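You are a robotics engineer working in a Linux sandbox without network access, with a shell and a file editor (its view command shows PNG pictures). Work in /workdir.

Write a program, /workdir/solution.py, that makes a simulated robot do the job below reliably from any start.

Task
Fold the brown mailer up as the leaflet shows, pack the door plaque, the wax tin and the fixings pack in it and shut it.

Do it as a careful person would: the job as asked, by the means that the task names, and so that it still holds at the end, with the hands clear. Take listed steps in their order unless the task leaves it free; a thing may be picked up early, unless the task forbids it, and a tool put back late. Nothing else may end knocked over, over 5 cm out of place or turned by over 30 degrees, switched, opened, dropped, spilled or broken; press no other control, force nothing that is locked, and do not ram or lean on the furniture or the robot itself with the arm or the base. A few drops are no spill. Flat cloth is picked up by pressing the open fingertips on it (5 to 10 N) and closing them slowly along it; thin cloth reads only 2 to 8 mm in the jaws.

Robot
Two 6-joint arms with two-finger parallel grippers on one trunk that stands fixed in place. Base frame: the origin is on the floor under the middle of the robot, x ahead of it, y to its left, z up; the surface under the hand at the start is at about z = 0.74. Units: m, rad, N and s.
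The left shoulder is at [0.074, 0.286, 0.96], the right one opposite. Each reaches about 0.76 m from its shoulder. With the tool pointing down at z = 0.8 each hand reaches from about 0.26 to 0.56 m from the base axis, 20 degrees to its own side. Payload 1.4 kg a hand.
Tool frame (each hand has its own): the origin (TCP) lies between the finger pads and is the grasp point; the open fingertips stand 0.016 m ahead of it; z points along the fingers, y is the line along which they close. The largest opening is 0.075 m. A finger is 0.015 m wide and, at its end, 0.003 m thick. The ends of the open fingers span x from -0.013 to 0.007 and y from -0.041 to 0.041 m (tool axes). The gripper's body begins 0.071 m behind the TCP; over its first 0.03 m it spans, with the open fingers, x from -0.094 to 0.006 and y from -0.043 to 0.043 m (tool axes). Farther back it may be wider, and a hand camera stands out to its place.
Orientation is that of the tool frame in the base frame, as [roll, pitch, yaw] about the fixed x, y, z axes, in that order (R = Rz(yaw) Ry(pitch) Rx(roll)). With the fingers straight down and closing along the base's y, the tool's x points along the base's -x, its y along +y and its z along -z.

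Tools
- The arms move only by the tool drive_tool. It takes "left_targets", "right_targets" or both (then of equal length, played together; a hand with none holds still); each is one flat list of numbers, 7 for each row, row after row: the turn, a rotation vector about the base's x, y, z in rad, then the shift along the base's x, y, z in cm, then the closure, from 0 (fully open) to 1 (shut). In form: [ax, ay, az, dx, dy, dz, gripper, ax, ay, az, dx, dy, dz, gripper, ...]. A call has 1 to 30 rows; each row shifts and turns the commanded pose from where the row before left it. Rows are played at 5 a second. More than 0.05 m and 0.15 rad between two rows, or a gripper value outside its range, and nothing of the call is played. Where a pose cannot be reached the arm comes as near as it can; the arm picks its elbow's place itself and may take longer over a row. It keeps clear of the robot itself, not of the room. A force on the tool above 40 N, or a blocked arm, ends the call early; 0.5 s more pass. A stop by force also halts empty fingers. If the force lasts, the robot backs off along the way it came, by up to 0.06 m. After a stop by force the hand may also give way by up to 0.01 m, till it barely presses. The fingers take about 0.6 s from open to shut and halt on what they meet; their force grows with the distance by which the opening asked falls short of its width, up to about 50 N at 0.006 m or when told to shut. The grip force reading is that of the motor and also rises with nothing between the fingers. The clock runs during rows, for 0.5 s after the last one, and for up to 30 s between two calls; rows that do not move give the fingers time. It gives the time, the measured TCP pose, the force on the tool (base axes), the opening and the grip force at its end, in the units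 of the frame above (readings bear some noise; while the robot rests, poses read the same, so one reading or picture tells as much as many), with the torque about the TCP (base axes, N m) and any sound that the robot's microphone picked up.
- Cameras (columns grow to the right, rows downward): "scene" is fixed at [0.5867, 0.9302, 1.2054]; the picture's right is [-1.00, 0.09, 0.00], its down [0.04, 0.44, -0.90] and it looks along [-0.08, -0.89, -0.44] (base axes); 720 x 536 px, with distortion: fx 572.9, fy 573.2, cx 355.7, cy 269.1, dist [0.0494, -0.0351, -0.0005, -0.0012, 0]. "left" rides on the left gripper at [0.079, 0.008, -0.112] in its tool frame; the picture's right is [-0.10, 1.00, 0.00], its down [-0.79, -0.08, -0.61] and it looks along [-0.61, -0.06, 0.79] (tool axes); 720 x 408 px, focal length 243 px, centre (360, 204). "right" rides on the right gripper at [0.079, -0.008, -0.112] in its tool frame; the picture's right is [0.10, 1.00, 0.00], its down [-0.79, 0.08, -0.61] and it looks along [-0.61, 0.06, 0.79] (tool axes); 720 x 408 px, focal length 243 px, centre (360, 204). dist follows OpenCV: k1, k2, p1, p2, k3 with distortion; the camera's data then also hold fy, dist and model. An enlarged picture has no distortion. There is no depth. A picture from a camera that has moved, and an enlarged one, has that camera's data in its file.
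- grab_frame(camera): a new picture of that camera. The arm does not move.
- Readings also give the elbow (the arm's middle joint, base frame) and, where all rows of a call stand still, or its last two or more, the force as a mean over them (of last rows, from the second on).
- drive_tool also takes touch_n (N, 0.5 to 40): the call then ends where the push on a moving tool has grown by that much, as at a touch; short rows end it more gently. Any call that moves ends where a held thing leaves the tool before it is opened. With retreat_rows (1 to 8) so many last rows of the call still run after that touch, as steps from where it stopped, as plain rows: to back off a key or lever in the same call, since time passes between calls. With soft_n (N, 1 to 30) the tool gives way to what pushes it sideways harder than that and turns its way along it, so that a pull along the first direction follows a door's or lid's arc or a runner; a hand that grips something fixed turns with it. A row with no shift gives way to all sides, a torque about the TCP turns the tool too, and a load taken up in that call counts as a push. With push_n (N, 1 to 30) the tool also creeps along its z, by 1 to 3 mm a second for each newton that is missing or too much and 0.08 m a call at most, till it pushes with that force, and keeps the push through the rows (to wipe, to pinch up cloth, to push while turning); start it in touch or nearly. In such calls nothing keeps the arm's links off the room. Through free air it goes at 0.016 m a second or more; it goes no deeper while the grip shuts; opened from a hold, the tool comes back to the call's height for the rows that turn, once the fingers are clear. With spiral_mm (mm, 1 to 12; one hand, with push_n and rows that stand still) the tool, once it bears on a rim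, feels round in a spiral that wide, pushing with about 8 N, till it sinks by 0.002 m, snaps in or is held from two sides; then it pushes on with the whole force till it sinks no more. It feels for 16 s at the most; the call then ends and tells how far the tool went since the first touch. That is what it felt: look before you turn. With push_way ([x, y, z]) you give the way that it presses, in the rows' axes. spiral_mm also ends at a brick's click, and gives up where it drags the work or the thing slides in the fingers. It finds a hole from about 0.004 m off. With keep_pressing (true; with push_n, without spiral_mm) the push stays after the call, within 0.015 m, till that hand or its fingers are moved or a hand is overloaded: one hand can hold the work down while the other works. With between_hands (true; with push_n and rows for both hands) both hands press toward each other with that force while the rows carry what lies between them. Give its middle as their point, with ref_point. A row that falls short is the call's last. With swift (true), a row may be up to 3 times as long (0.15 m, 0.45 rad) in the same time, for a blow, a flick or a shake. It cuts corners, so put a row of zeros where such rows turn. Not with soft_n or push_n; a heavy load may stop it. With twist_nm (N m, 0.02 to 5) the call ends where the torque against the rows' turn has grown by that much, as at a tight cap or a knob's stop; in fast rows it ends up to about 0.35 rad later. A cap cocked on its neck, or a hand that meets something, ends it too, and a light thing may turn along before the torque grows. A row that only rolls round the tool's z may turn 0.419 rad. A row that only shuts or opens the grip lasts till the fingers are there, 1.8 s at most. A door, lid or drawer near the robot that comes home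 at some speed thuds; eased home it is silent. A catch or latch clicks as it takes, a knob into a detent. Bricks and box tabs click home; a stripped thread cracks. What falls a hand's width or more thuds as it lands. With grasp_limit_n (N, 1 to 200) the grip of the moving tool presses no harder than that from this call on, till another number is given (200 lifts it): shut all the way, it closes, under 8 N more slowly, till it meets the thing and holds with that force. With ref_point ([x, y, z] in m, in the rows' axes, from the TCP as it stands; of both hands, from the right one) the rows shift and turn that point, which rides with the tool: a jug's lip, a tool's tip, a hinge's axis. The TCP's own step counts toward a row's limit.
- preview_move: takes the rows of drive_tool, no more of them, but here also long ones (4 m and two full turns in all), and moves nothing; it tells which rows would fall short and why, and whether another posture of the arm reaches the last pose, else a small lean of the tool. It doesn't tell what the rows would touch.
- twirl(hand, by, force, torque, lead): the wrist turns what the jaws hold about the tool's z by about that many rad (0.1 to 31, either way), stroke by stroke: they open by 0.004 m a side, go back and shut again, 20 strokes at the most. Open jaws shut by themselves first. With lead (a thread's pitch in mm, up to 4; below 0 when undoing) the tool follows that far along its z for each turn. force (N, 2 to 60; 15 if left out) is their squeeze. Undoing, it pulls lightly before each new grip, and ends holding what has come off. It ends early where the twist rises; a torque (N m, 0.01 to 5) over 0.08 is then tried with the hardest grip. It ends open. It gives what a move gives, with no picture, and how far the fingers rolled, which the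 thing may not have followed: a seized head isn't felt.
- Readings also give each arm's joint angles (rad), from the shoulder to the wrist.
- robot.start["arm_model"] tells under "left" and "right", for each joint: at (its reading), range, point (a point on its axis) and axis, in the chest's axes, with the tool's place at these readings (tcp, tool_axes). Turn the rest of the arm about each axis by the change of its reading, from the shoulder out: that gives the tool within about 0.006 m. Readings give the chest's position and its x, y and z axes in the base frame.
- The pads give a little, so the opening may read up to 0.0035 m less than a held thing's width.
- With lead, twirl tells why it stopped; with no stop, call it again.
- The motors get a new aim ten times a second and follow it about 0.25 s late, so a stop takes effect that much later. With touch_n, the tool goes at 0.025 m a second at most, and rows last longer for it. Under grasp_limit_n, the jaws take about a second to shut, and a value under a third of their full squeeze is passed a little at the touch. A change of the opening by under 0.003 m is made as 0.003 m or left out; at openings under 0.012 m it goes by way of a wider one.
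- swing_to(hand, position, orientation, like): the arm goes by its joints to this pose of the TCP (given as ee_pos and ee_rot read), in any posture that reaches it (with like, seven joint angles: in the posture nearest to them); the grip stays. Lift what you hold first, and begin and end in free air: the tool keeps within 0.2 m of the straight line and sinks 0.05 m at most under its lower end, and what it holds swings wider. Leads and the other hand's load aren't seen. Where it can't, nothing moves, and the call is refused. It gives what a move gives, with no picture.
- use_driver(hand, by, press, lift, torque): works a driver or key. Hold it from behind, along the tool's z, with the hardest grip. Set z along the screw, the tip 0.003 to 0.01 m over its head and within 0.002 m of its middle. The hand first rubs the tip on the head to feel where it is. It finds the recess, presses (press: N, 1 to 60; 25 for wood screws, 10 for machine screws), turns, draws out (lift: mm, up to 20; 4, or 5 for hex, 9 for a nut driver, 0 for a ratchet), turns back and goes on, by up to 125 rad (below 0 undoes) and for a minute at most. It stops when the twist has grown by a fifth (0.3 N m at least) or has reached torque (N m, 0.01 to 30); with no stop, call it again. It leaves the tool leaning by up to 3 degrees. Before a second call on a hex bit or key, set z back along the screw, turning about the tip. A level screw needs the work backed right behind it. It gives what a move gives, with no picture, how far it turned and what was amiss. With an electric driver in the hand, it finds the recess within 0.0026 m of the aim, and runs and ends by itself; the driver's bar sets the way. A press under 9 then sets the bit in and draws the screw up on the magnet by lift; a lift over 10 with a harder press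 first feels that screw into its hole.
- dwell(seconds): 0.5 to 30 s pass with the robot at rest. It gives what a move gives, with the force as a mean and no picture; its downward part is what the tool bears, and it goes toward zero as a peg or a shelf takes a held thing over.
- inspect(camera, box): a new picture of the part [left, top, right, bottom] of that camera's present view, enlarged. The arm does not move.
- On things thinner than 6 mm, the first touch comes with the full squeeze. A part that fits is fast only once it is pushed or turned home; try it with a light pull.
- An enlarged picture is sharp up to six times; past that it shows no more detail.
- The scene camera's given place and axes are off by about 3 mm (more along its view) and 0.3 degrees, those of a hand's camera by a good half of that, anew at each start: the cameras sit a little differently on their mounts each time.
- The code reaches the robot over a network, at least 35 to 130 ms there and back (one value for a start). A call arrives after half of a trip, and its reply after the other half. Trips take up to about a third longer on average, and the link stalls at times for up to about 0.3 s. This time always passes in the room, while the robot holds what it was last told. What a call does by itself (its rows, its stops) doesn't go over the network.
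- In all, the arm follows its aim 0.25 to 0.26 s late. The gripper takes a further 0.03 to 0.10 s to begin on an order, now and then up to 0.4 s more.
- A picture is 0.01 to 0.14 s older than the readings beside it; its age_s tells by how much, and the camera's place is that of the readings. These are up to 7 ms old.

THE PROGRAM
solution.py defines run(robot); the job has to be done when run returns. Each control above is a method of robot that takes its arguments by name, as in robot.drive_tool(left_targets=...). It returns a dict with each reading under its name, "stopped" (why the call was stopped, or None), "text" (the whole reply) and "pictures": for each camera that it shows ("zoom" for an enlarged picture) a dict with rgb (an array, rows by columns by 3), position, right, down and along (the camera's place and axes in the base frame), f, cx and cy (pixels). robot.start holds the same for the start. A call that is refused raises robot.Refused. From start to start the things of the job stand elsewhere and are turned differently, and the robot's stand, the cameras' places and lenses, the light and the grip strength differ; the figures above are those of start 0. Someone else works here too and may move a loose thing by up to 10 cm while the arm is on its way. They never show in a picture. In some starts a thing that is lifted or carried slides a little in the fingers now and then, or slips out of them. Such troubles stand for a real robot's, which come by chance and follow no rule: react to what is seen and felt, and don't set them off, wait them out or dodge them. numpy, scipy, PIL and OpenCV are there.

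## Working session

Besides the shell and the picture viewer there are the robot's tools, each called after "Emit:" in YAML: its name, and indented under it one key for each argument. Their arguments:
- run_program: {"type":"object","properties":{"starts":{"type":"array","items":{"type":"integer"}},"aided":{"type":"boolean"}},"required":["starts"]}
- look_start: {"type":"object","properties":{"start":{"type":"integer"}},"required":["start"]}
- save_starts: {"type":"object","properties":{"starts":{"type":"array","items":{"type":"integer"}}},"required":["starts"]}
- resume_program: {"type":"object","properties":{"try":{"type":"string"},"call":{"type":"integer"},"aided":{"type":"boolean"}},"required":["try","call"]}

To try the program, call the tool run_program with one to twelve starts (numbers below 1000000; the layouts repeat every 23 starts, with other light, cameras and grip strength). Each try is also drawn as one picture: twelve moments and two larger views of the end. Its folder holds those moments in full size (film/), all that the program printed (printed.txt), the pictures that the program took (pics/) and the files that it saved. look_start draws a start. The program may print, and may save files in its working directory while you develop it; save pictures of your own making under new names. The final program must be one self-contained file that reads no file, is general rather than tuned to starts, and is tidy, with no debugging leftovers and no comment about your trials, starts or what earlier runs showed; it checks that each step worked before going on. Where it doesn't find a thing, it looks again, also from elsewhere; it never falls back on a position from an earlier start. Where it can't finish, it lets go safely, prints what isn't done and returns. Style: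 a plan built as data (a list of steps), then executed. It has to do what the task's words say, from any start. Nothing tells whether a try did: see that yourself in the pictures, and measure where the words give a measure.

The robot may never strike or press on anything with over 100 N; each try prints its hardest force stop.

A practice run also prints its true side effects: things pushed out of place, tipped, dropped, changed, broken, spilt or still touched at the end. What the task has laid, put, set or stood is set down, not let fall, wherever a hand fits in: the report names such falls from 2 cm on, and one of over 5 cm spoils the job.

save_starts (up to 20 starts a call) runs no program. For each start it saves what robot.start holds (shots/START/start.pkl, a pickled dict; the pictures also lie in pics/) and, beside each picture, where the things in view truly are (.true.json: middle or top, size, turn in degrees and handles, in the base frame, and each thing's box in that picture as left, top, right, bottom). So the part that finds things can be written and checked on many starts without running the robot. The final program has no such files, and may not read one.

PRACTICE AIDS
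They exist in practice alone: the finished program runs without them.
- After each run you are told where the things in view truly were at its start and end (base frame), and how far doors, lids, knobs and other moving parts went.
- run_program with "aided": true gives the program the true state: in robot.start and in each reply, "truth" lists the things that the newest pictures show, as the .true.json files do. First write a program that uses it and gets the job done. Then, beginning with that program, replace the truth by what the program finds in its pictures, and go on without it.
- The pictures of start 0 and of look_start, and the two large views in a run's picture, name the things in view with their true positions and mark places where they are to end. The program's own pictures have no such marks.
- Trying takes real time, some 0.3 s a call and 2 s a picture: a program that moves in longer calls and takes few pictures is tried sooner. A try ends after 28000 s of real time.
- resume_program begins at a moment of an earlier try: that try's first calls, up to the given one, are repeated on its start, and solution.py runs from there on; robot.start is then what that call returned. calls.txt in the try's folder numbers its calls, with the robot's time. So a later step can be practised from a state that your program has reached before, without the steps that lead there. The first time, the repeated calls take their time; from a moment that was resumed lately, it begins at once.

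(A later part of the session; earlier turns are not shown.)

```bash
cd /workdir && cat dev/steps.py
```

```text
def leaning(heading, lean, side):
    """Fingers that point down, lean toward a heading (rad) and sideways (degrees), and close across that heading."""
    ahead = turn(UP * heading)[:, 0]
    return turn(ahead * np.radians(side)) @ turn(cross(ahead, UP) * np.radians(lean)) @ frame(-UP, -ahead)


def arc(m, hinge, panel, point, angles, axes, moment=0.0, step=0.012):
    """Waypoints that keep the fingertips on a point of a panel while a crease folds through these angles."""
    parent, way, crease, _ = PANELS[hinge]
    ways = []
    for angle, twist in zip(angles, np.broadcast_to(moment, len(angles))):
        tip = m.bent({hinge: angle}).at(point(angle) if callable(point) else point, panel)
        swing = cross(m.along([way[1], -way[0], 0], parent), tip - m.at([way[0] * crease, way[1] * crease, 0], parent))
        ways.append(Way(tip, axes(angle), force=swing * twist / (swing @ swing), step=step))
    return ways


def sweep(start, end, pitch):
    """Angles from just past start to end, at most pitch apart."""
    return np.linspace(start, end, max(2, int(np.ceil(abs(end - start) / pitch)) + 1))[1:]


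class Job(Hands):
    """The steps of the plan."""

    def find_mailer(self):
        self.home("left", "right")
        self.mailer = find_blank([self.eyes.view("scene")])
        self.look()

    def survey(self, hand):
        """Look at the blank from many sides, to learn how far the hand is from where it reads."""
        body, arm = self.body, self.body.arms[hand]
        self.home(HANDS[hand == "left"])
        for pose in SURVEY[hand]:
            tip, axes = self.mailer.at([0, 55, 0]) + pose[:3] + UP * 0.02 * self.attempt, WORLD.tool(*pose[3:])
            out = unit((tip - arm.points[0]) * [1, 1, 0])
            for place in tip + np.vstack([np.outer([0, 0.05, -0.05, 0.1], out), [[0.06, 0.04, 0.02], [0.11, 0.06, 0.02]]]):
                q = arm.at_ease(place, axes)
                if q is not None and 0.8 < q[2] < 2.35 and body.clearance(hand, q[None], 0).min() > 0.035:
                    self.fly(hand, place, axes)
                    self.look(through=(hand,))
                    break
            if self.eyes.count(hand) >= 7:
                break
        self.home(hand)
        self.note("free", hand)
        if self.eyes.count(hand) < 5:
            raise Trouble(f"the {hand} camera does not see the blank well")

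    def drag(self, point, places, force):
        """Press a fingertip on the card and draw it through these places."""
        body, tip = self.body, self.mailer.at([*point, HALF_CARD])
        places, body.obstacles = [np.r_[place[:2], tip[2]] for place in places], []

        def room(roll):
            joints = [body.arms["left"].reach(place + UP * 0.015, self.easy("left", place, roll))[0] for place in [tip] + places]
            return min(body.clearance("left", np.array(joints), 0)[:, 3:].min(), 0.025)

        roll, ways = max((0, 0.8, -0.8, 1.5, -1.5), key=room), []
        self.pin("left", tuple(point), self.easy("left", tip, roll), force, (0, 0, 0.03))
        for place in places:
            pull = (unit(place - tip) * 0.45 - UP) * force
            ways += [Way(force=pull)] * (not ways) + [Way(place, self.easy("left", place, roll), force=pull, step=0.016)]
            tip = place
        body.move(left=ways + [Way(force=-UP * force)])
        self.note("dragged", "left")
        self.release("left")

    def shift(self, goal):
        """Slide the flat blank without turning it; the card follows the finger only in part."""
        m = self.mailer
        way = np.r_[goal - m.centre[:2], 0]
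        way *= min(1.35, 0.17 / np.linalg.norm(way))
        point = np.array([-20, 30]) - (m.axes.T @ way)[:2] * 150
        self.drag(point, [m.at([*point, 0]) + way], 12)
        self.mailer = Mailer(m.centre + way / 1.35, m.yaw)

    def swivel(self, by):
        """Turn the flat blank by drawing its left wing round the point on which its weight lets it pivot."""
        m = self.mailer
        point, pivot = ((-108, 243) if by > 0 else (-145, 205)), m.at([90, -40, 0])
        lever, by = m.at([*point, 0]) - pivot, np.clip(by * 1.35, -12, 22)
        self.drag(point, [pivot + turn(UP * np.radians(a)) @ lever for a in np.linspace(0, by, 4)[1:]], 8)
        self.mailer = Mailer(pivot + turn(UP * np.radians(by / 1.35)) @ (m.centre - pivot), m.yaw + by / 1.35)

    def lay_out(self, x, y, yaw):
        """Bring the flat blank to where both hands can work on it."""
        self.home("right")
        for _ in range(22):
            m = self.mailer
            turning = abs(yaw - m.yaw) > 3
            goal = np.array([np.interp(m.yaw, [-60, -35], ends) for ends in ((0.35, x + 0.01), (0.29, y))] if turning else [x, y])
            if np.linalg.norm(goal - m.centre[:2]) > (0.045 if turning else 0.008):
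                self.shift(goal)
            elif turning:
                self.swivel(yaw - m.yaw)
            else:
                return
            self.look()

    def pin_base(self):
        self.pin("right", (-30, -25), self.mailer.tool(94, 44, -90), 18, (0, 0, 0.04))

    def raise_lid(self):
        """Bend the flat lid up by the tuck's edge with the tip of an open finger, till its crease takes a set."""
        self.pin_base()
        self.look()
        body, m = self.body, self.mailer
        out = m.along([0, 1, 0])
        axes = frame(-UP - 0.1 * out, m.along([-1, 0, 0]))
        across = axes[:, 1] * np.sign(axes[:, 1] @ out) * OPEN / 2

        def stance(part, effort=1.0, down=0.0):
            back, lid, tuck, slant = [np.interp(part, [0, 1, 2], [0, *values]) for values in ((6, 1), (14, 32), (8, 8.5), (0.23, 0.26))]
            bent = m.bent({"back": back, "lid": lid, "tuck": tuck})
            force = bent.along([0, -1, slant], "tuck") * np.interp(part, [0.2, 1], [7, 10.5]) * effort - UP * down
            return Way(bent.at([-55, 336, -1.2], "tuck") - across, axes, force=np.r_[force, cross(across, force)],
                       step=np.interp(part, [0.04, 0.2, 0.6], [0.001, 0.003, 0.006]))

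        first = stance(0)
        self.fly("left", first.tip + out * 0.011 + UP * 0.016, axes, 0)
        body.settle("left")
        body.move(left=[Way(first.tip + out * 0.011, step=0.003), Way(force=-UP * 2), Way()])
        self.note("down", "left")
        body.move(left=[Way(first.tip, step=0.003)] + [stance(0, effort, 2.5) for effort in np.linspace(0, 1, 5)] + [Way()])
        self.note("in", "left")
        body.move(left=[stance(0, down=1.2), stance(0)] + [stance(part) for part in (0.04, 0.2, 0.6, 1)])
        self.note("yield", "left")
        body.move(left=[stance(part) for part in (1.5, 2)])
        body.wait(4)
        self.note("held", "left", "right")
        rest = stance(0.6, 0)
        body.move(left=[stance(1, 0.6), rest, Way(rest.tip + out * 0.02, frame(-UP + 0.1 * out, axes[:, 0])),
                        Way(rest.tip + out * 0.02 + UP * 0.03)])
        body.sync("left")
        self.look({"back": 0, "lid": 9, "tuck": 1})
        self.note("free", "left")

    def stand_back(self):
        """Slip a finger under the tuck and swing lid and back wall up."""
        self.pin_base()
        body, m, point = self.body, self.mailer, (-72, 305, -5)

        def axes(angle):
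            return m.tool(np.interp(angle, [10, 85], [-10, -35]), 26, -90)

        start, under = m.angles["back"], min(12, (m.at([0, 305, 0], "tuck")[2] - TABLE) * 1000 - 6)
        self.fly("left", m.at([-107, 305, -under], "tuck"), axes(start))
        body.move(left=[Way(m.at([-72, 305, -under], "tuck"))])
        body.move(left=[Way(m.bent({"lid": 22}).at(point, "tuck"), force=UP)] +
                  arc(m.bent({"lid": 30, "tuck": 2}), "back", "tuck", point, sweep(start, 90, 15), axes, 0.3, 0.016))
        self.note("up", "left")
        body.wait(3)
        ways = arc(m.bent({"lid": 14}), "back", "tuck", point, (85, 65, 42), axes, 0, 0.02)
        body.move(left=ways + [Way(ways[-1].tip + m.along([-0.03, 0.02, 0]))])
        self.release("right")
        self.look({"back": 45, "lid": 12, "tuck": 1})
        self.note("free", "left")

    def overfold(self, hand, wall, point, axes, top):
        """Push a standing wall well past upright and hold it there, so that it springs back to nearly upright."""
        body, m = self.body, self.mailer
        angles = sweep(m.angles[wall], top, 10)
        body.move(**{hand: arc(m, wall, wall, point, [m.angles[wall] + 2], axes) +
                     arc(m, wall, wall, point, angles, axes, np.interp(angles, [135, 148], [0.3, 0.6]), 0.008)})
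        body.settle(hand, within=0.002)
        body.wait(8)
        self.note("held", "left", "right")
        body.move(**{hand: arc(m, wall, wall, point, np.linspace(top - 10, 0.6 * top - 8, 4), axes)})

    def fold_back(self):
        body, m, point = self.body, self.mailer, (0, 130, -4)

        def axes(angle):
            return m.tool(-64, np.interp(angle, [60, 150], [32, 70]), -80)

        self.pin("right", (25, -53), m.tool(92, 42, -90), 18, (0, -0.03, 0.04))
        first = m.bent({"back": m.angles["back"] - 8}).at(point, "back")
        self.fly("left", first + m.along([-0.02, 0.075, 0.025]), axes(m.angles["back"]))
        body.move(left=[Way(first + m.along([-0.01, 0.04, 0.01]), step=0.02), Way(first)])
        self.note("behind", "left")
        self.overfold("left", "back", point, axes, 151)
        self.back_off("left", (-0.01, 0.05, 0.04))
        self.release("right")
        self.look({"back": 88, "lid": 0, "tuck": 0, "left back ear": -20, "right back ear": -20})
        self.note("free", "left")

    def crease_front(self, place, top=38):
        """Pin the front wall and swing the box up by its tuck, so that the front crease takes a set; set it down at place."""
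        body, m = self.body, self.mailer

        def stance(angle, height=314, pull=1.0):
            reared = m.tipped((0, -66.4, 0), m.along([np.radians(angle), 0, 0]))
            axes = turn(m.along([np.radians(angle + m.angles["back"] + m.angles["lid"] - 90), 0, 0])) @ m.tool(0, 48, 0)
            return Way(reared.at([-5, height, 0], "tuck"), axes, force=reared.along(UP) * pull * np.interp(angle, [0, 14], [0, 2.8]))

        self.pin("right", (40, -85), m.tool(92, 46, -90), 14, (0, -0.05, 0.04))
        first = stance(0, 360)
        self.fly("left", first.tip, first.axes, 0.2)
        body.move(left=[stance(0), Way(grip=1)], squeeze=20)
        self.note("grasp", "left", "right")
        body.move(left=[stance(angle) for angle in np.linspace(0, top, 5)[1:]])
        body.wait(4)
        self.note("reared", "left", "right")
        body.move(left=[stance(angle, pull=0.3) for angle in (top * 0.8, top * 0.6)])
        self.release("right")
        body.move(left=[stance(angle, pull=0.2) for angle in (top * 0.3, 0)])
        m = self.mailer = Mailer(place, m.yaw, m.angles)
        body.move(left=[stance(0), Way(), Way(grip=0.4), stance(0, 365)])
        self.look({"front": 19})
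        self.note("free", "left", "right")

    def fold_front(self):
        body, m, arm = self.body, self.mailer, self.body.arms["right"]

        def axes(angle):
            return m.tool(95, 46, 90)

        def point(angle):
            """Till the wall is as steep as the finger's back, its edge rides on one spot of that."""
            return np.array([27, -139.5, -1.5]) + turn([np.radians(min(angle - 56, 0)), 0, 0]) @ [0, 17.5, -2.5]

        self.pin("left", (-65, 8), m.tool(15, 82, 15), 22, (-0.02, -0.01, 0.1), above=0.03)
        start = m.at([27, -150, 16])
        self.fly("right", start, axes(0))
        if m.angles["front"] < 30:
            body.move(right=[Way(np.r_[start[:2], TABLE], step=0.004), Way(force=-UP * 2.5), Way()])
            self.note("table", "right")
            low, under = arm.pose()[0][2] + 0.006, m.at(point(m.angles["front"]), "front")
            body.move(right=[Way(np.r_[start[:2], low], force=np.zeros(3)), Way(np.r_[under[:2], low], step=0.008)])
        self.overfold("right", "front", point, axes, 136)
        self.back_off("right", (0, -0.05, 0.03))
        self.release("left")
        self.look({"front": 76})
        self.note("free", "right")

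    def slide(self, hold, places, leave=None):
        """Slide the box by its front wall through these places; leave is the way to go from it then."""
        hand = hold[0]
        self.hold_front(*hold)
        if not self.body.arms[HANDS[hand == "left"]].busy:
            self.home(HANDS[hand == "left"])
        m, ways = self.mailer, []
        for place in places[-1:] if self.attempt and abs(m.yaw - places[-1][2]) < 30 else places:
            for x, y, yaw in np.linspace(np.r_[m.centre[:2], m.yaw], place, 5)[1:]:
                m = Mailer((x, y), yaw, m.angles)
                ways.append(self.on_front(hand, m))
        self.body.move(**{hand: ways})
        self.mailer = m
        self.note("there", hand)
        if leave:
            self.release(hand)
        self.look()
        if leave:
            self.back_off(hand, leave)
        self.note("free", hand)

    def fold_ear(self, side, wall, early, late, top):
        """Sweep an ear round with one finger; early and late are the hand's attitudes at the start and the end."""
        body, m, sign, ear = self.body, self.mailer, SIDES[side], f"{side} {wall} ear"
        if side == "left":
            self.pin("right", (70, -5), m.tool(160, 42, 90), 18, (0.1, 0, 0.08))
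        else:
            self.release("right")
            self.pin("left", (-40, -10), m.tool(20, 65, 0), 16, (0, 0.03, 0.12))

        def stance(angle, moment=0.1):
            upright = m.bent({wall: np.interp(angle, [30, 100], [m.angles[wall], 84])})
            point = (sign * 151, (1 if wall == "back" else -1) * np.interp(angle, [30, 120], [92, 82]), -4)
            axes = m.tool(*np.add(early, np.subtract(late, early) * np.clip(angle / 128, 0, 1)))
            return arc(upright, ear, ear, point, [angle], lambda _: axes, moment, 0.009)[0]

        start, top = m.angles[ear], top + 6 * self.attempt
        first, behind = stance(start, 0), -unit(m.along(UP, ear) * [1, 1, 0])
        self.fly(side, first.tip + behind * 0.036 + UP * 0.008, first.axes)
        body.move(**{side: [Way(first.tip + behind * 0.015)]})
        body.settle(side, within=0.002)
        body.move(**{side: [first] + [stance(angle) for angle in sweep(start, top, 14)]})
        body.wait(6)
        self.note("top", side)
        ways = [stance(angle, 0) for angle in np.linspace(top - 15, 70, 4)]
        body.move(**{side: ways + [Way(ways[-1].tip - ways[-1].axes[:, 2] * 0.03)]})
        self.look({ear: 84})
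        self.note("free", side)

    def raise_side(self, side, hold):
        """Tip the box up by its front wall, slip a finger under the side and push that up."""
        self.hold_front(*hold)
        body, m, sign, holder = self.body, self.mailer, SIDES[side], hold[0]
        wall, panel, point = side + " outer", side + " inner", (sign * 238, -30, -4)

        def axes(angle):
< truncated lines 296-394 >
..."the {side} tabs do not click")

    def spot(self, view, name, near, within, allowance=0.0):
        """Where a view shows a thing, on the board or on the table, or None."""
        score, centre, heading = find_thing(view, name, near, within, BOARD + THICK)
        if score > 0.2 and (self.in_box(centre) or not on_board(view, name, centre, heading)):
            score, centre, heading = find_thing(view, name, centre, 0.03, TABLE + THICK + 0.003 * self.in_box(centre))
        self.found(name, score, centre, heading)
        return (centre, heading) if score > THINGS[name].plain - allowance else None

    def in_box(self, point):
        return bool((np.abs((point - self.mailer.centre) @ self.mailer.axes)[:2] < [0.095, 0.06]).all())

    def locate(self, name):
        """Look over the table from one place after another till the thing shows; note the others on the way."""
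        for hand, pose in OVER_THINGS[self.attempt:] + OVER_THINGS[:self.attempt]:
            self.home(HANDS[hand == "left"], places=ASIDE)
            self.look_from(hand, pose)
            view = self.eyes.view(hand)
            for other in THINGS:
                if other not in self.packed and other not in self.places:
                    place = self.spot(view, other, np.array([0.4, -0.1, 0]), 0.36)
                    if place:
                        self.places[other] = place
            if name in self.places:
                return
        raise Trouble(f"the {name} is not to be seen")

    def grasp_of(self, name, centre, heading):
        """A hand and its attitude on a thing: as nearly as one reaches the attitude that it needs in the box."""
        length, width, _, side, _ = THINGS[name]
        choices = [(abs(lean - 28) + 2 * abs(tilt - side / 2) + 14 * (hand == "left"), hand, way, lean, tilt) for hand in HANDS
                   for way in heading + np.arange(0, 6.2, np.pi if length > width else np.pi / 4)
                   for lean in range(-12, 45, 8) for tilt in (side / 2, -5, 5, -10, 10, -14, 14)]
        self.body.obstacles = self.mailer.slabs()
        for _, hand, way, lean, tilt in sorted(choices):
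            axes, arm = leaning(way, lean, tilt), self.body.arms[hand]
            joints = arm.at_ease(centre, axes)
            if (joints is not None and self.body.clearance(hand, joints[None], width + 0.022)[0, 3:].min() > 0.008
                    and arm.at_ease(centre + UP * 0.045, axes) is not None):
                log("grasp", name, hand, round(np.degrees(way)), lean, tilt, np.round(joints, 2))
                return hand, axes
        raise Trouble(f"the {name} is out of reach")

    def pick(self, name):
        """Look at the thing again from just above it, since it may have been moved, then take it."""
        body, (length, width) = self.body, THINGS[name][:2]
        for _ in range(6):
            if name not in self.places:
                self.locate(name)
            expected, heading = self.places.pop(name)
            if self.in_box(expected):
                return self.packed.add(name)
            hand, axes = self.grasp_of(name, expected, heading)
            over, arm = np.r_[expected[:2], BOARD + 0.032], body.arms[hand]
            self.home(HANDS[hand == "left"], places=ASIDE)
            self.fly(hand, over + UP * 0.022, axes, grip_for(width + 0.022))
            body.move(**{hand: [Way(over, step=0.008)]})
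            body.settle(hand)
            place = self.spot(self.eyes.view(hand), name, expected, 0.11)
            if place:
                askew = (place[1] - heading + np.pi / 2) % np.pi - np.pi / 2 if length > width else 0
                if np.linalg.norm(place[0] - expected) < 0.015 and abs(askew) < 0.15:
                    break
                self.places[name] = place
            body.move(**{hand: [Way(over + UP * 0.025)]})
        else:
            raise Trouble(f"the {name} does not stay put")
        centre, axes = place[0], turn(UP * askew) @ axes
        low = centre + UP * (abs(axes[2, 1]) * (width / 2 + 0.011) - 0.006)
        body.move(**{hand: [Way(np.r_[centre[:2], centre[2] + 0.022], axes, step=0.006), Way(low + UP * 0.006, step=0.007),
                            Way(low, step=0.003), Way(force=-UP * 2), Way()]})
        self.note("board", hand)
        floor = arm.pose()[0][2] - low[2] + centre[2] - 0.006 - 0.002
        body.move(**{hand: [Way(np.r_[centre[:2], arm.pose()[0][2] + 0.001], force=np.zeros(3)), Way(grip=1)]}, squeeze=14)
        body.wait(0.5)
        self.note("grasp", hand)
        if abs(arm.gap - width) > 0.007:
            raise Trouble(f"the {name} is not in the hand")
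        along = axes.T @ unit(cross(axes[:, 1], UP))
        arm.load = [(*along * k, width * 400) for k in np.linspace(-1, 1, 4) * (length - width * 0.7) * 500]
        arm.busy = ("thing", name, *arm.pose()[:2], floor)
        body.move(**{hand: [Way(centre + UP * 0.05)]})

    def put(self, hand, name):
        body, m, arm, (_, width, u, side, _) = self.body, self.mailer, self.body.arms[hand], THINGS[name]

        def above(w, ahead=0.0, **more):
            tilt = side + (hand == "right") * np.interp(w, [75, 112], [0, 10])
            return Way(m.at([u, 4 - ahead * 1000, w]), leaning(np.radians(m.yaw + 90), 28, tilt), **more)

        first = above(112)
        self.fly(hand, first.tip, first.axes)
        self.note("over", hand)
        if abs(arm.gap - width) > 0.007:
            raise Trouble(f"the {name} has slipped out of the hand")
        ahead = self.overhang(hand, name)
        body.move(**{hand: [above(88, ahead)]})
        body.settle(hand, within=0.002)
        body.move(**{hand: [above(16, ahead), above(5, ahead, step=0.004), Way(force=-UP * 3), Way()]})
        self.note("down", hand)
        if abs(arm.gap - width) > 0.007:
            raise Trouble(f"the {name} has slipped out of the hand")
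        arm.load, arm.busy = [], None
        body.move(**{hand: [Way(grip=grip_for(width + 0.008), force=np.zeros(3)), Way(), above(30, ahead), above(100, step=0.016)]})
        if self.spot(self.eyes.view(hand), name, m.at([u, 0, 10]), 0.05, 0.25):
            self.packed.add(name)
        self.note("free", hand)

    def put_back(self):
        """Set a held thing down where it was taken."""
        for hand, arm in self.body.arms.items():
            if arm.load:
                _, _, tip, axes, _ = arm.busy
                self.fly(hand, tip + UP * 0.05, axes)
                self.body.move(**{hand: [Way(tip, step=0.006)]})
                arm.load, arm.busy = [], None
                self.body.move(**{hand: [Way(grip=grip_for(arm.gap + 0.015)), Way(), Way(tip + UP * 0.05)]})

    def overhang(self, hand, name):
        """How far the middle of the held thing lies ahead of the fingertips, seen as if it still lay where it was taken."""
        arm, view = self.body.arms[hand], self.eyes.view(hand)
        _, _, tip, axes, floor = arm.busy
        back = axes @ arm.pose()[1].T
        view.place, view.axes, view.balls = tip + back @ (view.place - arm.pose()[0]), back @ view.axes, (np.zeros((0, 3)), np.zeros(0))
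        score, centre, _ = find_thing(view, name, tip, 0.03, floor + THICK)
        pickle.dump(dict(raw=view.raw, place=view.place, axes=view.axes, tip=tip, floor=floor, name=name), open(f"held{self.body.robot.n:04d}.pkl", "wb"))
        ahead = unit(cross(axes[:, 1], UP))
        ahead = (centre - tip) @ ahead * np.sign(ahead @ -axes[:, 0])
        log("overhang", round(score, 2), round(ahead * 1000, 1))
        return float(np.clip(ahead, -0.02, 0.02)) if score > 0.35 else 0.0

    def pack(self, name):
        if not any(arm.load for arm in self.body.arms.values()):
            for hand in HANDS:
                self.home(hand)
            self.look()
            self.pick(name)
        for hand, arm in self.body.arms.items():
            if arm.load:
                self.put(hand, name)

    def fold_wing(self, side, hold, gap=0.062):
        """Sweep a wing round with one finger while the other comes behind the lid, then squeeze it well over."""
        self.hold_front(*hold)
        self.look()
        body, m, sign, wing = self.body, self.mailer, SIDES[side], side + " wing"
        axes = m.tool(180, 12, 0) if side == "right" else m.tool(0, 40, 180)

        def stance(out, ahead, height, push=(0, 0), gap=gap):
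            across = m.along([0, 0, gap / 2], "lid")
            force = m.along([sign * push[0], 0, push[1]], "lid")
            return Way(m.at([sign * (97 + out), 139.5 + height, ahead], "lid") - across, axes, grip_for(gap),
                       np.r_[force, cross(across, force)], 0.009)

        first = stance(50, -20, 58)
        body.move(**{hold[0]: [self.on_front(hold[0], m, press=7)]})
        self.fly(side, first.tip, axes, first.grip)
        body.settle(side, within=0.002)
        self.note("behind", side)
        ways = []
        for angle, radius, height, give in ((0, 50, 58, 0), (20, 50, 58, 8), (45, 50, 58, 11), (70, 50, 58, 11),
                                            (90, 47, 62, 6), (115, 48, 66, 0), (135, 55, 70, 0)):
            c, s = np.cos(np.radians(angle)), np.sin(np.radians(angle))
            ways += [stance(radius * c + 3 * s, radius * s - 3 * c + give, height,
                            np.array([-s, c]) * 160 / radius * min(1, angle / 20)), Way()]
        body.move(**{side: ways})
        self.note("135", side)
        body.move(**{side: [stance(-48, 34, 70, gap=0.046), stance(-52, 26, 70, gap=0.029), Way()]})
        body.wait(6)
        self.note("held", side)
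        body.move(**{side: [stance(-36, 27, 68, gap=0.034), stance(-15, 32, 66, gap=0.044), stance(25, 34, 64, gap=0.048)]})
        self.look({wing: 89})
        self.note("free", side)

    def crease_tuck(self, hold, top=104):
        """Take the tuck by its end and roll it over."""
        self.hold_front(*hold)
        body, m = self.body, self.mailer

        def stance(angle, u=74, moment=0.0):
            axes = turn(m.along([np.radians(m.angles["back"] + m.angles["lid"] + angle - 90), 0, 0])) @ m.tool(180, 10, 0)
            return Way(m.bent({"tuck": angle}).at([u, 300, 0], "tuck"), axes, force=np.r_[0, 0, 0, m.along([moment, 0, 0])])

        start = m.angles["tuck"]
        first = stance(start, 120)
        self.fly("right", first.tip, first.axes, 0.45)
        body.move(right=[stance(start)])
        body.settle("right", within=0.002)
        body.move(right=[Way(grip=1)], squeeze=40)
        self.note("grasp", "right")
        body.move(right=[stance(angle, moment=0.26) for angle in sweep(start, top, 21)])
        body.wait(6)
        self.note("held", "right")
        body.move(right=[stance(80), stance(58), Way(grip=0.65), Way(), stance(58, 125)])
        self.look({"tuck": 57})
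        self.note("free", "right")

    def back_stop(self, gap=0.06):
        """Stand one finger on the table behind the back wall and the other against that wall's top."""
        body, m = self.body, self.mailer
        axes = m.tool(191, 32, 90)
        foot = -axes[:, 1] * np.sign(axes[2, 1]) * (gap / 2 + 0.002)
        self.fly("right", m.at([40, 95, 20]) - foot, axes, grip_for(gap))
        body.move(right=[Way(m.at([18, 90, 7]) - foot)])
        body.settle("right", within=0.002)
        body.arms["right"].busy = ("pin", None, (0.02, 0.02, 0.02))
        body.move(right=[Way(m.at([18, 81, 6]) - foot, step=0.004), Way(m.at([18, 81, -1.5]) - foot, step=0.004)] +
                  [Way(force=np.r_[-UP * force, cross(foot, -UP * force)]) for force in (3, 10)])
        self.look()
        self.note("free", "right")

    def shut_lid(self):
        """Fold the tuck between the fingertips, one on it and one on the lid, lead it in behind the front wall and press the lid down."""
        self.back_stop()
        body, arm, m = self.body, self.body.arms["left"], self.mailer

        def attitude(dip):
            axes = m.tool(90, dip, 90)
            return axes, axes[:, 1] * np.sign(axes[:, 1] @ m.along([0, 1, 0]))

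        def pinching(lid, tuck, dip, push=0.0):
            bent, (axes, across) = m.bent({"lid": lid, "tuck": tuck}), attitude(dip)
            near, normal = bent.at([0, 309, -2], "tuck"), bent.along(UP, "lid")
            gap = min((bent.at([0, 269, -2], "lid") - near) @ normal / (across @ normal) + np.interp(tuck, [60, 115], [0.025, 0.002]), 0.07)
            return Way(near + across * gap / 2 + m.along([0, 0.002, 0]), axes, grip_for(gap),
                       bent.along([0, -push, push / 4], "lid"), 0.008)

        def stroking(lid, tuck, reach, push=0.0, gap=0.07):
            near, (axes, across) = m.bent({"lid": lid, "tuck": tuck}).at([0, 269 + reach, -2], "tuck"), attitude(62)
            force = unit(m.at([0, 66, 73]) - near) * push
            return Way(near + across * gap / 2, axes, grip_for(gap), np.r_[force, cross(-across * gap / 2, force)], 0.006)

        def pressing(lid, dip, gap, along, down):
            bent, (axes, across) = m.bent({"lid": lid}), attitude(dip)
            force = bent.along([0, -along, down], "lid")
            return Way(bent.at([0, 226, -2], "lid") - across * gap / 2, axes, grip_for(gap),
                       np.r_[force, cross(across * gap / 2, force) * (along < 4)], 0.008)

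        lid, tuck = m.angles["lid"], m.angles["tuck"]
        folding = [pinching(*way) for way in ((lid, tuck, 80), (18, 78, 83, 3), (28, 96, 84, 5),
                                              (37, 110, 80, 7), (45, 120, 73, 8), (54, 120, 66, 8))]
        closing = [(62, 61, 0.045, 7, 2), (70, 59, 0.045, 7, 3), (76, 64, 0.046, 5, 3), (80, 76, 0.05, 3, 4),
                   (84, 86, 0.058, 1, 5), (90, 86, 0.062, 0, 6), (90, 86, 0.062, 0, 11)]
        if lid > 66 and tuck > 80:
            folding, closing = [], [way for way in closing if way[0] > min(lid, 82)]
        elif lid > 25:
            # A lid that has been down before gives no support, so one finger alone strokes the tuck toward the hinge.
            folding = [stroking(*way) for way in ((lid, tuck, 58), (lid, 72, 54, 2), (52, 90, 49, 3),
                                                  (50, 105, 45, 4), (50, 118, 42, 4), (56, 118, 42, 5, 0.055))]
        ways = folding + [pressing(*way) for way in closing]
        self.fly("left", ways[0].tip + UP * 0.03, ways[0].axes, ways[0].grip)
        body.settle("left", within=0.002)
        for k, way in enumerate(ways):
            body.move(left=[way])
            self.note(str(k), "left")
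            self.mailer = m.bent({"lid": max(lid, 60 * k / len(ways))})
            if arm.pose()[0][2] > way.tip[2] + 0.02:
                raise Trouble("the lid does not come down")
        body.wait(8)
        self.back_off("left", (0, 0, 0.08))
        self.release("right")
        for hand in HANDS:
            self.look_from(hand, OVER_MAILER[hand][0])
        self.look({"lid": 91, "tuck": 89}, [{"lid": lid, "tuck": tuck} for lid, tuck in ((75, 80), (56, 52), (28, 65), (3, 65))])
        self.note("free", "left")
```

```bash
cd /workdir && sed -n 290,398p dev/steps.py
```

```text
        """Tip the box up by its front wall, slip a finger under the side and push that up."""
        self.hold_front(*hold)
        body, m, sign, holder = self.body, self.mailer, SIDES[side], hold[0]
        wall, panel, point = side + " outer", side + " inner", (sign * 238, -30, -4)

        def axes(angle):
            return m.tool(90 + sign * np.interp(angle, [0, 90], [76, 83]), 42, sign * 90)

        start = m.angles[wall]
        under = m.at([sign * 238, -30, 9]) if start < 12 else m.at([sign * 238, -30, -14], panel)
        self.fly(side, under + m.along([sign * 0.05, -0.005, 0.015 * (start < 12)]), axes(start))
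        if start < 12:
            body.move(**{holder: [self.on_front(holder, m, lift=0.025), self.on_front(holder, m, lift=0.05)]})
            body.move(**{side: [Way(under + m.along([sign * 0.03, 0, 0.002])), Way(under)]})
            self.note("under", side, holder)
            body.move(**{holder: [self.on_front(holder, m, lift=0.025), self.on_front(holder, m), self.on_front(holder, m, press=5)],
                         side: arc(m, wall, panel, point, (5, 8, 10), axes, 0.1)})
        else:
            body.move(**{side: [Way(under)], holder: [self.on_front(holder, m, press=5)]})
        body.move(**{side: arc(m, wall, panel, point, sweep(max(start, 10), 90, 14), axes, 0.2, 0.014)})
        body.wait(6)
        self.note("up", side, holder)
        ways = arc(m, wall, panel, point, (75, 60, 42), axes, 0, 0.016)
        body.move(**{side: ways + [Way(ways[-1].tip + m.along([sign * 0.04, 0, 0]))]})
        self.look({wall: 42})
        self.note("free", side)

    def right_back(self, hold):
        """Hook a finger over the tuck and draw the back wall upright."""
        self.hold_front(*hold)
        body, m = self.body, self.mailer

        def stance(angle, height=312):
            return Way(m.bent({"back": angle}).at([-50, height, -14], "tuck"),
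                       m.tool(78, np.interp(angle, [55, 95], [56, 68]), 0), step=0.02)

        start = m.angles["back"] - 3
        first = stance(start, 355)
        self.fly("left", first.tip, first.axes)
        body.move(left=[stance(angle) for angle in np.linspace(start, 94 + 3 * self.attempt, 4)])
        self.note("drawn", "left")
        body.move(left=[stance(82), stance(74), stance(74, 360)])
        self.look({"back": 87, "lid": 2})
        self.note("free", "left")

    def roll_side(self, side, hold=None):
        """Push the inner wall over the top with one finger, straddle the side, and seat its tabs."""
        if hold:
            self.hold_front(*hold)
        else:
            self.hold_side(HANDS[side == "left"])
            self.release(side)
            self.look()
        body, m, sign = self.body, self.mailer, SIDES[side]
        wall, panel, out = side + " outer", side + " inner", m.along([sign, 0, 0])

        def stance(fold, moment=0.2):
            gap = np.interp(fold, [-45, -10], [0.025, 0.056])
            bent = m.bent({wall: min(90 + fold, 90), side + " top": max(fold, 0), panel: 0})
            axes = self.astride(side, 0, 0, dip=np.interp(fold, [-45, 0, 80], [42, 62, 90]), lean=np.interp(fold, [0, 80], [28, 35])).axes
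            across = axes[:, 1] * np.sign(axes[:, 1] @ out) * gap / 2
            force = bent.along(UP, panel) * moment / np.interp(fold, [0, 10], [0.124, 0.051])
            return Way(bent.at([sign * 232, 5, -4], panel) + across, axes, grip_for(gap), np.r_[force, cross(-across, force)], 0.01)

        start = m.angles[wall] - 90
        first = stance(start - 8, 0)
        self.fly(side, first.tip + out * 0.045, first.axes, first.grip)
        body.move(**{side: [first] + [stance(fold) for fold in np.linspace(start + 5, 0, 4)]})
        self.note("upright", side)
        body.move(**{side: [stance(fold) for fold in (10, 25, 40, 55, 70, 82)]})
        self.note("82", side)
        body.move(**{side: [self.astride(side, *way) for way in ((87, 70, None, 3), (86, 50, None, 3),
                                                                 (86, 30, None, 1), (95, 29, grip_for(0.032)))]}, squeeze=200)
        self.note("32", side)
        self.seat_tabs(side)
        body.move(**{side: [Way(), Way()]}, squeeze=40)
        body.arms[side].busy = ("side",)
        self.known.update({wall: 89, side + " top": 81, panel: 99, side + " front ear": 90, side + " back ear": 90})
        self.mailer = m.bent(self.known)
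        self.note("free", side)

    def seat_tabs(self, side):
        """Pinch the doubled wall so that its tabs stand over their slots, ease the pinch, and press them in with the palm."""
        body = self.body
        body.heard = ""
        for attempt in range(6):
            body.move(**{side: [self.astride(side, 105, 28, 1), Way(), Way()]}, squeeze=200)
            body.wait(1)
            self.note("shut", side)
            if body.arms[side].gap < 0.005:
                break
            if body.heard.count("click") >= 2:
                return body.move(**{side: [self.astride(side, 105, 22)]})
            if body.arms[side].gap > 0.0105:
                body.move(**{side: [self.astride(side, 102, 24, grip_for(0.02))]})
                continue
            body.move(**{side: [Way()] * 3}, squeeze=3)
            body.move(**{side: [self.astride(side, 105, w, force=force) for w, force in ((19, 0), (14, 3), (13, 8), (13, 12 + attempt))]})
            for _ in range(3):
                body.wait(2)
                self.note("palm", side)
                if "click" in body.heard:
                    return body.move(**{side: [self.astride(side, 105, 22)]})
            body.move(**{side: [self.astride(side, 105, 28, grip_for(0.014))]})
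        raise Trouble(f"the {side} tabs do not click")

    def spot(self, view, name, near, within, allowance=0.0):
        """Where a view shows a thing, on the board or on the table, or None."""
        score, centre, heading = find_thing(view, name, near, within, BOARD + THICK)
```

```bash
cd /workdir && cat dev/core.py
```

```text
import copy
import re
from collections import namedtuple
from contextlib import suppress
from types import SimpleNamespace

import cv2
import numpy as np
from scipy.linalg import block_diag
from scipy.spatial.distance import cdist
from scipy.spatial.transform import Rotation

HANDS = ("left", "right")
TABLE = 0.74
UP = np.array([0.0, 0.0, 1.0])
OPEN = 0.075
TIP = np.array([-0.002, 0.0, 0.016])
STIFFNESS = np.array([80.0, 80.0, 80.0, 10.0, 10.0, 10.0])
FRICTION = np.array([0.0045, 0.007, 0.007, 0.009, 0.012, 0.0105])
FRICTION_PER_NM = np.array([0.001, 0.0013, 0.0013, 0.008, 0.008, 0.008])
FLEX = np.array([0.0, 0.0005, 0.001, 0.007, 0.007, 0.0])
LEVERS = np.array([0.55, 0.55, 0.45, 0.27, 0.21, 0.1])
HAND_BALLS = ([(x, y, -92, 15) for x in (-80, -55, -30, -5) for y in (-28, 0, 28)] +
              [(-42, 0, -h, 30) for h in (125, 155, 190)] + [(x, 0, -139, 8) for x in (5, 25, 45, 65)] + [(90, 0, -139, 18)])
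# Blocks that the arms keep clear of, each as its middle, axes and half sizes: the robot's stand and shoulders;
# the table, the side where the things lie and the side where the leaflet stands.
ROBOT = [((0, 0, 0.83), np.eye(3), (0.172, 0.425, 0.043))] + [((0.074, y, 0.9), np.eye(3), (0.055, 0.055, 0.08)) for y in (0.286, -0.286)]
FURNITURE = [((0.4, 0, TABLE - 0.5), np.eye(3), (1, 1, 0.515)), ((0.42, -0.3, TABLE), np.eye(3), (0.22, 0.31, 0.033)),
             ((0.9, 0.3, 0.9), np.eye(3), (0.2, 0.4, 0.3)), ROBOT[0]]


class Trouble(Exception):
    """A step could not be done."""


def turn(vector):
    angle = np.sqrt(vector[0] ** 2 + vector[1] ** 2 + vector[2] ** 2)
    if angle < 1e-12:
        return np.eye(3)
    x, y, z = vector[0] / angle, vector[1] / angle, vector[2] / angle
    k = np.array([[0, -z, y], [z, 0, -x], [-y, x, 0]])
    return np.eye(3) + np.sin(angle) * k + (1 - np.cos(angle)) * k @ k


def turn_of(matrix):
    return Rotation.from_matrix(matrix).as_rotvec()


def unit(vector):
    vector = np.asarray(vector, float)
    return vector / np.linalg.norm(vector)


def cross(a, b):
    return np.stack([a[..., 1] * b[..., 2] - a[..., 2] * b[..., 1],
                     a[..., 2] * b[..., 0] - a[..., 0] * b[..., 2],
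                     a[..., 0] * b[..., 1] - a[..., 1] * b[..., 0]], -1)


def frame(z, x):
    """Tool axes with the fingers along z and the camera's side toward x."""
    z = unit(z)
    x = unit(np.asarray(x, float) - z * (z @ x))
    return np.column_stack([x, cross(z, x), z])


def grip_for(gap):
    return float(np.clip(1 - gap / OPEN, 0, 1))


def camera_of(picture):
    axes = np.column_stack([picture["right"], picture["down"], picture["along"]])
    return np.array(picture["position"], float), Rotation.from_matrix(axes).as_matrix()


class Arm:
    """One arm: its kinematics as read, the correction to where it truly is, and its command."""

    PRIOR = np.array([.01, .015, .015, .08, .06, .06] + [.01] * 3 + [.008] * 3 + [.0018] * 3 + [.003] * 3)

    def __init__(self, hand, start):
        self.hand = hand
        model, used = start["arm_model"][hand], [0, 1, 3, 4, 5, 6]
        chest, axes = np.array(start["chest position"]), np.array(start["chest axes"], float).T
        self.q0 = np.array(model["at"])[used]
        self.low, self.high = np.array(model["range"])[used].T
        self.points = np.array(model["point"])[used] @ axes.T + chest
        self.axes = np.array([unit(axes @ a) for a in np.array(model["axis"])[used]])
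        self.skews = cross(np.eye(3), self.axes[:, None])
        self.p0 = axes @ model["tcp"] + chest
        self.r0 = Rotation.from_matrix(axes @ np.array(model["tool_axes"]).T).as_matrix()
        self.error = np.zeros(18)
        self.read(start)
        self.command = (self.read_p, self.read_r)
        self.aim, self.lean, self.force = self.q.copy(), np.zeros(6), np.zeros(6)
        self.trim, self.sent = np.zeros(6), self.q.copy()
        self.grip, self.busy, self.load = 0.0, None, []
        place, axes = camera_of(start["pictures"][hand])
        self.mount = (self.read_r.T @ (place - self.read_p), self.read_r.T @ axes)

    def read(self, reply):
        self.read_p = np.array(reply[self.hand + "_ee_pos"])
        self.read_r = Rotation.from_euler("xyz", reply[self.hand + "_ee_rot"]).as_matrix()
        self.q = np.array(reply[self.hand + "_joint angles"])[[0, 1, 3, 4, 5, 6]]
        self.gap = reply[self.hand + "_finger_gap"]
        self.felt = np.array(reply[self.hand + "_force"])

    def chain(self, q):
        """TCP, tool axes, and each joint's point and axis, as the motors tell them; q may be a stack."""
        angle = (q - self.q0)[..., None, None]
        turns = np.eye(3) + np.sin(angle) * self.skews + (1 - np.cos(angle)) * (self.skews @ self.skews)
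        r, t = np.eye(3), np.zeros(3)
        points, axes = np.zeros((2, *q.shape, 3))
        for i in range(6):
            axes[..., i, :], points[..., i, :] = r @ self.axes[i], r @ self.points[i] + t
            r = r @ turns[..., i, :, :]
            t = points[..., i, :] - r @ self.points[i]
        return r @ self.p0 + t, r @ self.r0, points, axes

    def balls(self, q, gap, as_read=False):
        """Centres and radii of balls that wrap the hand and the arm, for a stack of joint readings."""
        error = self.error * (not as_read)
        p, r, points, axes = self.chain(q + error[:6])
        hand = np.array([(x, side * (gap * 500 + min(h / 6, 12)), -h, min(3 + h / 5, 9)) for side in (-1, 1)
                         for h in (3, 12, 25, 40, 55, 70) for x in np.linspace(0, 1 - h * 0.85 - (h > 60) * 22, 1 + h // 14)] +
                        HAND_BALLS + self.load) / 1000
        wrist = p + r @ (TIP + [-0.042, 0, -0.183])
        back = cross(axes[:, 4], axes[:, 3])
        knuckle = wrist + back * np.sign((back * (points[:, 3] - wrist)).sum(1))[:, None] * 0.07
        links = [(wrist + axes[:, 4] * 0.066, knuckle, 3), (knuckle, points[:, 2] + UP * 0.03, 7), (points[:, 2], points[:, 1], 5)]
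        centres = [p[:, None] + (hand[:, :3] + TIP) @ r.transpose(0, 2, 1)]
        centres += [np.linspace(a, b, count, axis=1) for a, b, count in links]
        return np.hstack(centres) + error[6:9], np.r_[hand[:, 3], np.full(15, 0.037)]

    def weight(self, q):
        """The torque that the arm's own weight puts on each joint."""
        p, r, points, axes = self.chain(q)
        centres = np.array([points[1], (points[1] + points[2]) / 2, (points[2] + points[3]) / 2,
                            points[4], points[4], p + r @ [-0.04, 0, -0.12]])
        masses = np.array([0, 1.2, 1.0, 0.45, 0, 1.0])
        levers = np.cumsum((masses[:, None] * centres)[::-1], 0)[::-1]
        levers -= np.cumsum(masses[::-1])[::-1, None] * points
        return (cross(levers, -9.8 * UP) * axes).sum(1)

    def pose(self, q=None, error=None, sag=None):
        """Where the fingertips truly are and how they lie, with the joints' points and axes."""
        q = self.q if q is None else q
        error = self.error if error is None else error
        sag = FLEX * self.weight(q) if sag is None else sag
        p, r, points, axes = self.chain(q + error[:6] + sag)
        tilt, foot = turn(error[9:12]), self.points[0]
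        tip = foot + error[6:9] + tilt @ (p + r @ TIP - foot)
        return tip, tilt @ r, foot + error[6:9] + (points - foot) @ tilt.T, axes @ tilt.T

    def camera(self, q=None, error=None, sag=None):
        error = self.error if error is None else error
        tip, r = self.pose(q, error, sag)[:2]
        return tip + r @ (self.mount[0] + error[12:15] - TIP), r @ turn(error[15:18]) @ self.mount[1]

    def solve(self, tip, r, q, rounds=25):
        """Joint readings that put the fingertips at this pose, and by how much they miss it."""
        scale = np.array([1, 1, 1, 0.1, 0.1, 0.1])
        low, high = self.low + 0.04, self.high - 0.04
        q = np.clip(q, low, high)
        for _ in range(rounds):
            at, axes_now, points, axes = self.pose(q)
            miss = np.r_[tip - at, turn_of(r @ axes_now.T)] * scale
            if miss @ miss < 1e-8:
                break
            jac = np.vstack([cross(axes, at - points).T, axes.T]) * scale[:, None]
            pull = jac.T @ miss
            jac[:, ((q <= low) & (pull < 0)) | ((q >= high) & (pull > 0))] = 0
            step = np.linalg.solve(jac.T @ jac + 2e-5 * np.eye(6), jac.T @ miss)
            q = np.clip(q + step * min(1, 0.4 / (np.abs(step).max() + 1e-9)), low, high)
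            if np.abs(step).max() < 2e-4:
                break
        return q, float(np.linalg.norm(miss))

    def reach(self, tip, r):
        """Like solve, but from the arm's usual posture, whatever it is in now."""
        way = tip - self.points[0]
        swing = np.arctan2(way[1], way[0]) * self.axes[0][2]
        best = None
        for roll in (0.0, 1.5, -1.5):
            found = self.solve(tip, r, np.array([swing, 0.5, 1.6, 0.7, 1.57, roll]), 40)
            best = found if best is None or found[1] < best[1] else best
            if best[1] < 1e-3:
                break
        return best

    def band(self, q, push=0.0):
        return FRICTION + FRICTION_PER_NM * np.abs(push - self.weight(q))

    def order(self, q, force):
        """The pose to command so that the joints come to q against their friction and push with force."""
        moved = q - self.aim
        self.lean = np.clip(self.lean + moved / 0.003, -1, 1)
        self.aim, self.force = q, force
        tip, _, points, axes = self.pose(q)
        push = cross(axes, tip - points) @ force[:3] + axes @ force[3:]
        aim = q + self.lean * self.band(q, push) + push / STIFFNESS + self.trim
        self.sent = np.clip(aim, self.low + 0.005, self.high - 0.005)
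        return self.chain(self.sent)[:2]

    def rest(self):
        """Take the place where the arm has stopped as its aim."""
        self.aim, self.force, self.lean, self.trim = self.q.copy(), np.zeros(6), np.zeros(6), np.zeros(6)
        self.grip = 1.0 if self.grip == 1 else grip_for(self.gap)

    def at_ease(self, tip, r):
        """Joint readings for this pose if it lies well within reach, else None."""
        q, miss = self.reach(tip, r)
        return q if miss < 0.001 and np.minimum(q - self.low, self.high - q).min() > 0.12 and 0.55 < q[2] < 2.45 else None


class Way:
    """A waypoint of the fingertips; what is left out stays as it was."""

    def __init__(self, tip=None, axes=None, grip=None, force=None, step=0.012):
        self.tip, self.axes, self.grip, self.force, self.step = tip, axes, grip, force, step


class Body:
    """Both arms, moved along paths of their fingertips."""

    def __init__(self, robot):
        self.robot = robot
        self.arms = {hand: Arm(hand, robot.start) for hand in HANDS}
        self.obstacles, self.heard, self.reply, self.random = [], "", robot.start, np.random.default_rng(0)

    def call(self, control, **arguments):
        try:
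            return getattr(self.robot, control)(**arguments)
        except self.robot.Refused as refusal:
            raise Trouble(str(refusal)) from refusal

    def act(self, control, **arguments):
        """Call a control and take over its readings."""
        self.reply = self.call(control, **arguments)
        self.heard += str(self.reply.get("heard", ""))
        for arm in self.arms.values():
            arm.read(self.reply)

    def wait(self, seconds):
        self.act("dwell", seconds=seconds)

    def play(self, tracks, **options):
        """Drive the hands through their lists of (joints, grip, force), side by side."""
        arms, orders = [self.arms[hand] for hand in tracks], []
        for i in range(max(len(track) for track in tracks.values())):
            steps = [track[min(i, len(track) - 1)] for track in tracks.values()]
            orders.append([(*arm.order(q, force), float(grip)) for arm, (q, grip, force) in zip(arms, steps)])
        for _ in range(len(orders) + 6):
            rows, begun, last = [], [], [arm.command for arm in arms]
            for k, order in enumerate(orders):
                moves = np.array([np.r_[turn_of(r @ was[1].T), (p - was[0]) * 100] for (p, r, _), was in zip(order, last)])
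                parts = int(max(np.linalg.norm(moves[:, :3], axis=1).max() / 0.148, np.linalg.norm(moves[:, 3:], axis=1).max() / 4.9)) + 1
                if rows and len(rows) + parts > 30:
                    break
                rows, begun, last = rows + [np.c_[moves / parts, [grip for _, _, grip in order]]] * parts, begun + [k] * parts, order
            targets = {hand + "_targets": np.array(rows)[:, i].ravel().tolist() for i, hand in enumerate(tracks)}
            self.act("drive_tool", **targets, **options)
            stop, done = self.reply["stopped"], begun[-1] + 1
            for arm, (p, r, arm.grip) in zip(arms, last):
                arm.command = (arm.read_p, arm.read_r) if stop else (p, r)
            if stop and "left the tool" in stop and not any(arm.load for arm in arms):
                done = begun[int(re.search(r"\d+", stop).group()) - 1]
            elif stop or "out of reach" in self.reply["text"]:
                for arm in arms:
                    arm.rest()
                raise Trouble(stop or "a pose was out of reach")
            orders = orders[done:]
            if not orders:
                return
        raise Trouble("the move keeps being stopped")

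    def trace(self, hand, ways, counts=None):
        """Joint targets along straight lines between waypoints."""
        arm = self.arms[hand]
        q, grip, force = arm.aim, arm.grip, arm.force
        tip, r = arm.pose(q)[:2]
        legs = []
        for k, way in enumerate(ways):
            to_tip = tip if way.tip is None else np.asarray(way.tip, float)
            to_r = r if way.axes is None else way.axes
            to_grip = grip if way.grip is None else way.grip
            to_force = force if way.force is None else np.r_[way.force, 0, 0, 0][:6]
            spin = turn_of(to_r @ r.T)
            count = max(1, int(np.ceil(max(np.linalg.norm(to_tip - tip) / way.step, abs(to_grip - grip) / 0.34,
                                           np.linalg.norm(spin) / min(0.12, 9 * way.step)) - 1e-3)))
            count = max(count, counts[k]) if counts else count
            leg = []
            for t in np.arange(1, count + 1) / count:
                q, miss = arm.solve(tip + (to_tip - tip) * t, turn(spin * t) @ r, q)
                self.worst = max(getattr(self, "worst", 0), miss)
                leg.append((q, grip + (to_grip - grip) * t, force + (to_force - force) * t))
            legs.append(leg)
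            tip, r, grip, force = to_tip, to_r, to_grip, to_force
        return legs

    def move(self, squeeze=None, **paths):
        """Move one hand or both along waypoints; both reach their k-th waypoint together."""
        counts = None
        if len(paths) > 1:
            longest = max(len(ways) for ways in paths.values())
            paths = {hand: list(ways) + [Way()] * (longest - len(ways)) for hand, ways in paths.items()}
            counts = np.max([[len(leg) for leg in self.trace(*item)] for item in paths.items()], 0).tolist()
        self.play({hand: sum(self.trace(hand, ways, counts), []) for hand, ways in paths.items()},
                  **({"grasp_limit_n": squeeze} if squeeze else {}))

    def clearance(self, hand, q, gap):
        """How near the arm comes to the other arm, to each block and to itself, for a stack of joint readings.

        The robot judges nearness to itself by its readings, so that is reckoned without the corrections."""
        arm, other = self.arms[hand], self.arms[HANDS[hand == "left"]]
        (true, radii), read = arm.balls(q, gap), arm.balls(q, gap, True)[0]
        places, sizes = other.balls(other.aim[None], other.gap)
        near = [((cdist(true.reshape(-1, 3), places[0]) - sizes).min(1).reshape(len(q), -1) - radii).min(1)]
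        for centres, blocks in ((true, FURNITURE + self.obstacles), (read, ROBOT)):
            for middle, axes, half in blocks:
                out = np.abs((centres[:, :-2] - middle) @ axes) - half
                near.append((np.linalg.norm(np.maximum(out, 0), axis=2) + np.minimum(out.max(2), 0) - radii[:-2]).min(1))
        apart = np.linalg.norm(read[:, :-15, None] - read[:, None, -5:], axis=3).min(2)
        return np.column_stack(near + [(apart - radii[:-15]).min(1) - 0.06])

    def route(self, hand, goal, gap):
        """Joint targets through free air to goal, found by growing a tree from either end."""
        arm, random = self.arms[hand], self.random
        ends = np.array([arm.aim, goal])
        low, high = arm.low + 0.15, arm.high - 0.15
        low[2], high[2] = 0.9, 2.3
        room = self.clearance(hand, ends, gap) - 0.004

        def line(a, b):
            return np.linspace(a, b, int(np.abs(b - a) @ LEVERS / 0.015) + 2)[1:]

        def free(q, margin):
            need = np.minimum(margin, (room + 0.08 * (np.abs(q[:, None] - ends) @ LEVERS)[..., None]).min(1))
            return np.cumprod((self.clearance(hand, q, gap) >= need).all(1)).sum()

        def grow(tree, toward, margin):
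            path = min(tree, key=lambda path: np.abs(path[-1] - toward) @ LEVERS)
            steps = line(path[-1], toward)
            count = free(steps, margin)
            if count:
                tree.append(path + [steps[count - 1]])
            return count == len(steps)

        trees = [[ends[0]]], [[ends[1]]]
        for attempt in range(900):
            margin, side = np.interp(attempt, [150, 700], [0.025, 0.008]), attempt % 2
            if attempt:
                centre = ends[side] + (ends[1 - side] - ends[side]) * random.uniform() ** 2
                stray = random.normal(size=6) * [1, 1.3, 1.3, 1.5, 1, 1.2] * random.uniform(0.1, 0.55)
                grow(trees[side], np.clip(centre + stray, low, high), margin)
            if grow(trees[1 - side], trees[side][-1][-1], margin):
                break
        else:
            raise Trouble(f"the {hand} hand finds no free way")
        corners = trees[0][-1] + trees[1][-1][-2::-1]
        path = np.vstack([corners[0]] + [line(a, b) for a, b in zip(corners, corners[1:])])
        for _ in range(80 if attempt else 0):
            i, k = np.sort(random.choice(len(path), 2, replace=False))
            cut = line(path[i], path[k])
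            if len(cut) < k - i and free(cut, margin) == len(cut):
                path = np.vstack([path[:i + 1], cut, path[k + 1:]])
        pace = np.clip(self.clearance(hand, path, gap)[1:].min(1), 0.012, 0.04)
        balls = arm.balls(path, gap)[0]
        rows = np.r_[0, np.cumsum(np.linalg.norm(np.diff(balls, axis=0), axis=2).max(1) / pace + 1e-6)]
        times = np.linspace(0, rows[-1], int(rows[-1]) + 2)[1:]
        return np.column_stack([np.interp(times, rows, joint) for joint in path.T])

    def fly(self, hand, goal, grip=1):
        arm = self.arms[hand]
        path = self.route(hand, goal, arm.gap if arm.load else OPEN * (1 - min(grip, arm.grip)))
        self.play({hand: [(q, grip if k >= len(path) // 2 else min(grip, arm.grip), np.zeros(6)) for k, q in enumerate(path)]})
        self.sync(hand)

    def sync(self, hand):
        """Rows only add to the command, so it is set outright now and then."""
        arm = self.arms[hand]
        arm.command = arm.order(arm.aim, arm.force)
        self.act("swing_to", hand=hand, position=arm.command[0].tolist(), like=np.insert(arm.sent, 2, 0).tolist(),
                 orientation=Rotation.from_matrix(arm.command[1]).as_euler("xyz").tolist())

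    def settle(self, *hands, within=0.001):
        """Nudge the joints that friction has left short of their aim."""
        self.wait(0.5)
        for _ in range(3):
            tracks = {}
            for hand in hands:
                arm = self.arms[hand]
                if np.linalg.norm(arm.pose()[0] - arm.pose(arm.aim)[0]) > within:
                    short = arm.aim - arm.q
                    far = np.abs(short) > np.array([0.0015, 0.0015, 0.0015, 0.003, 0.003, 0.006])
                    same = np.sign(short) == np.sign(arm.lean)
                    arm.trim = np.clip(arm.trim + np.where(far & same, short, 0), -0.03, 0.03)
                    arm.lean = np.where(far, np.sign(short), arm.lean)
                    tracks[hand] = [(arm.aim, arm.grip, arm.force)] * 2
            if not tracks:
                break
            self.play(tracks)
        for hand in hands:
            self.arms[hand].trim = np.zeros(6)
```

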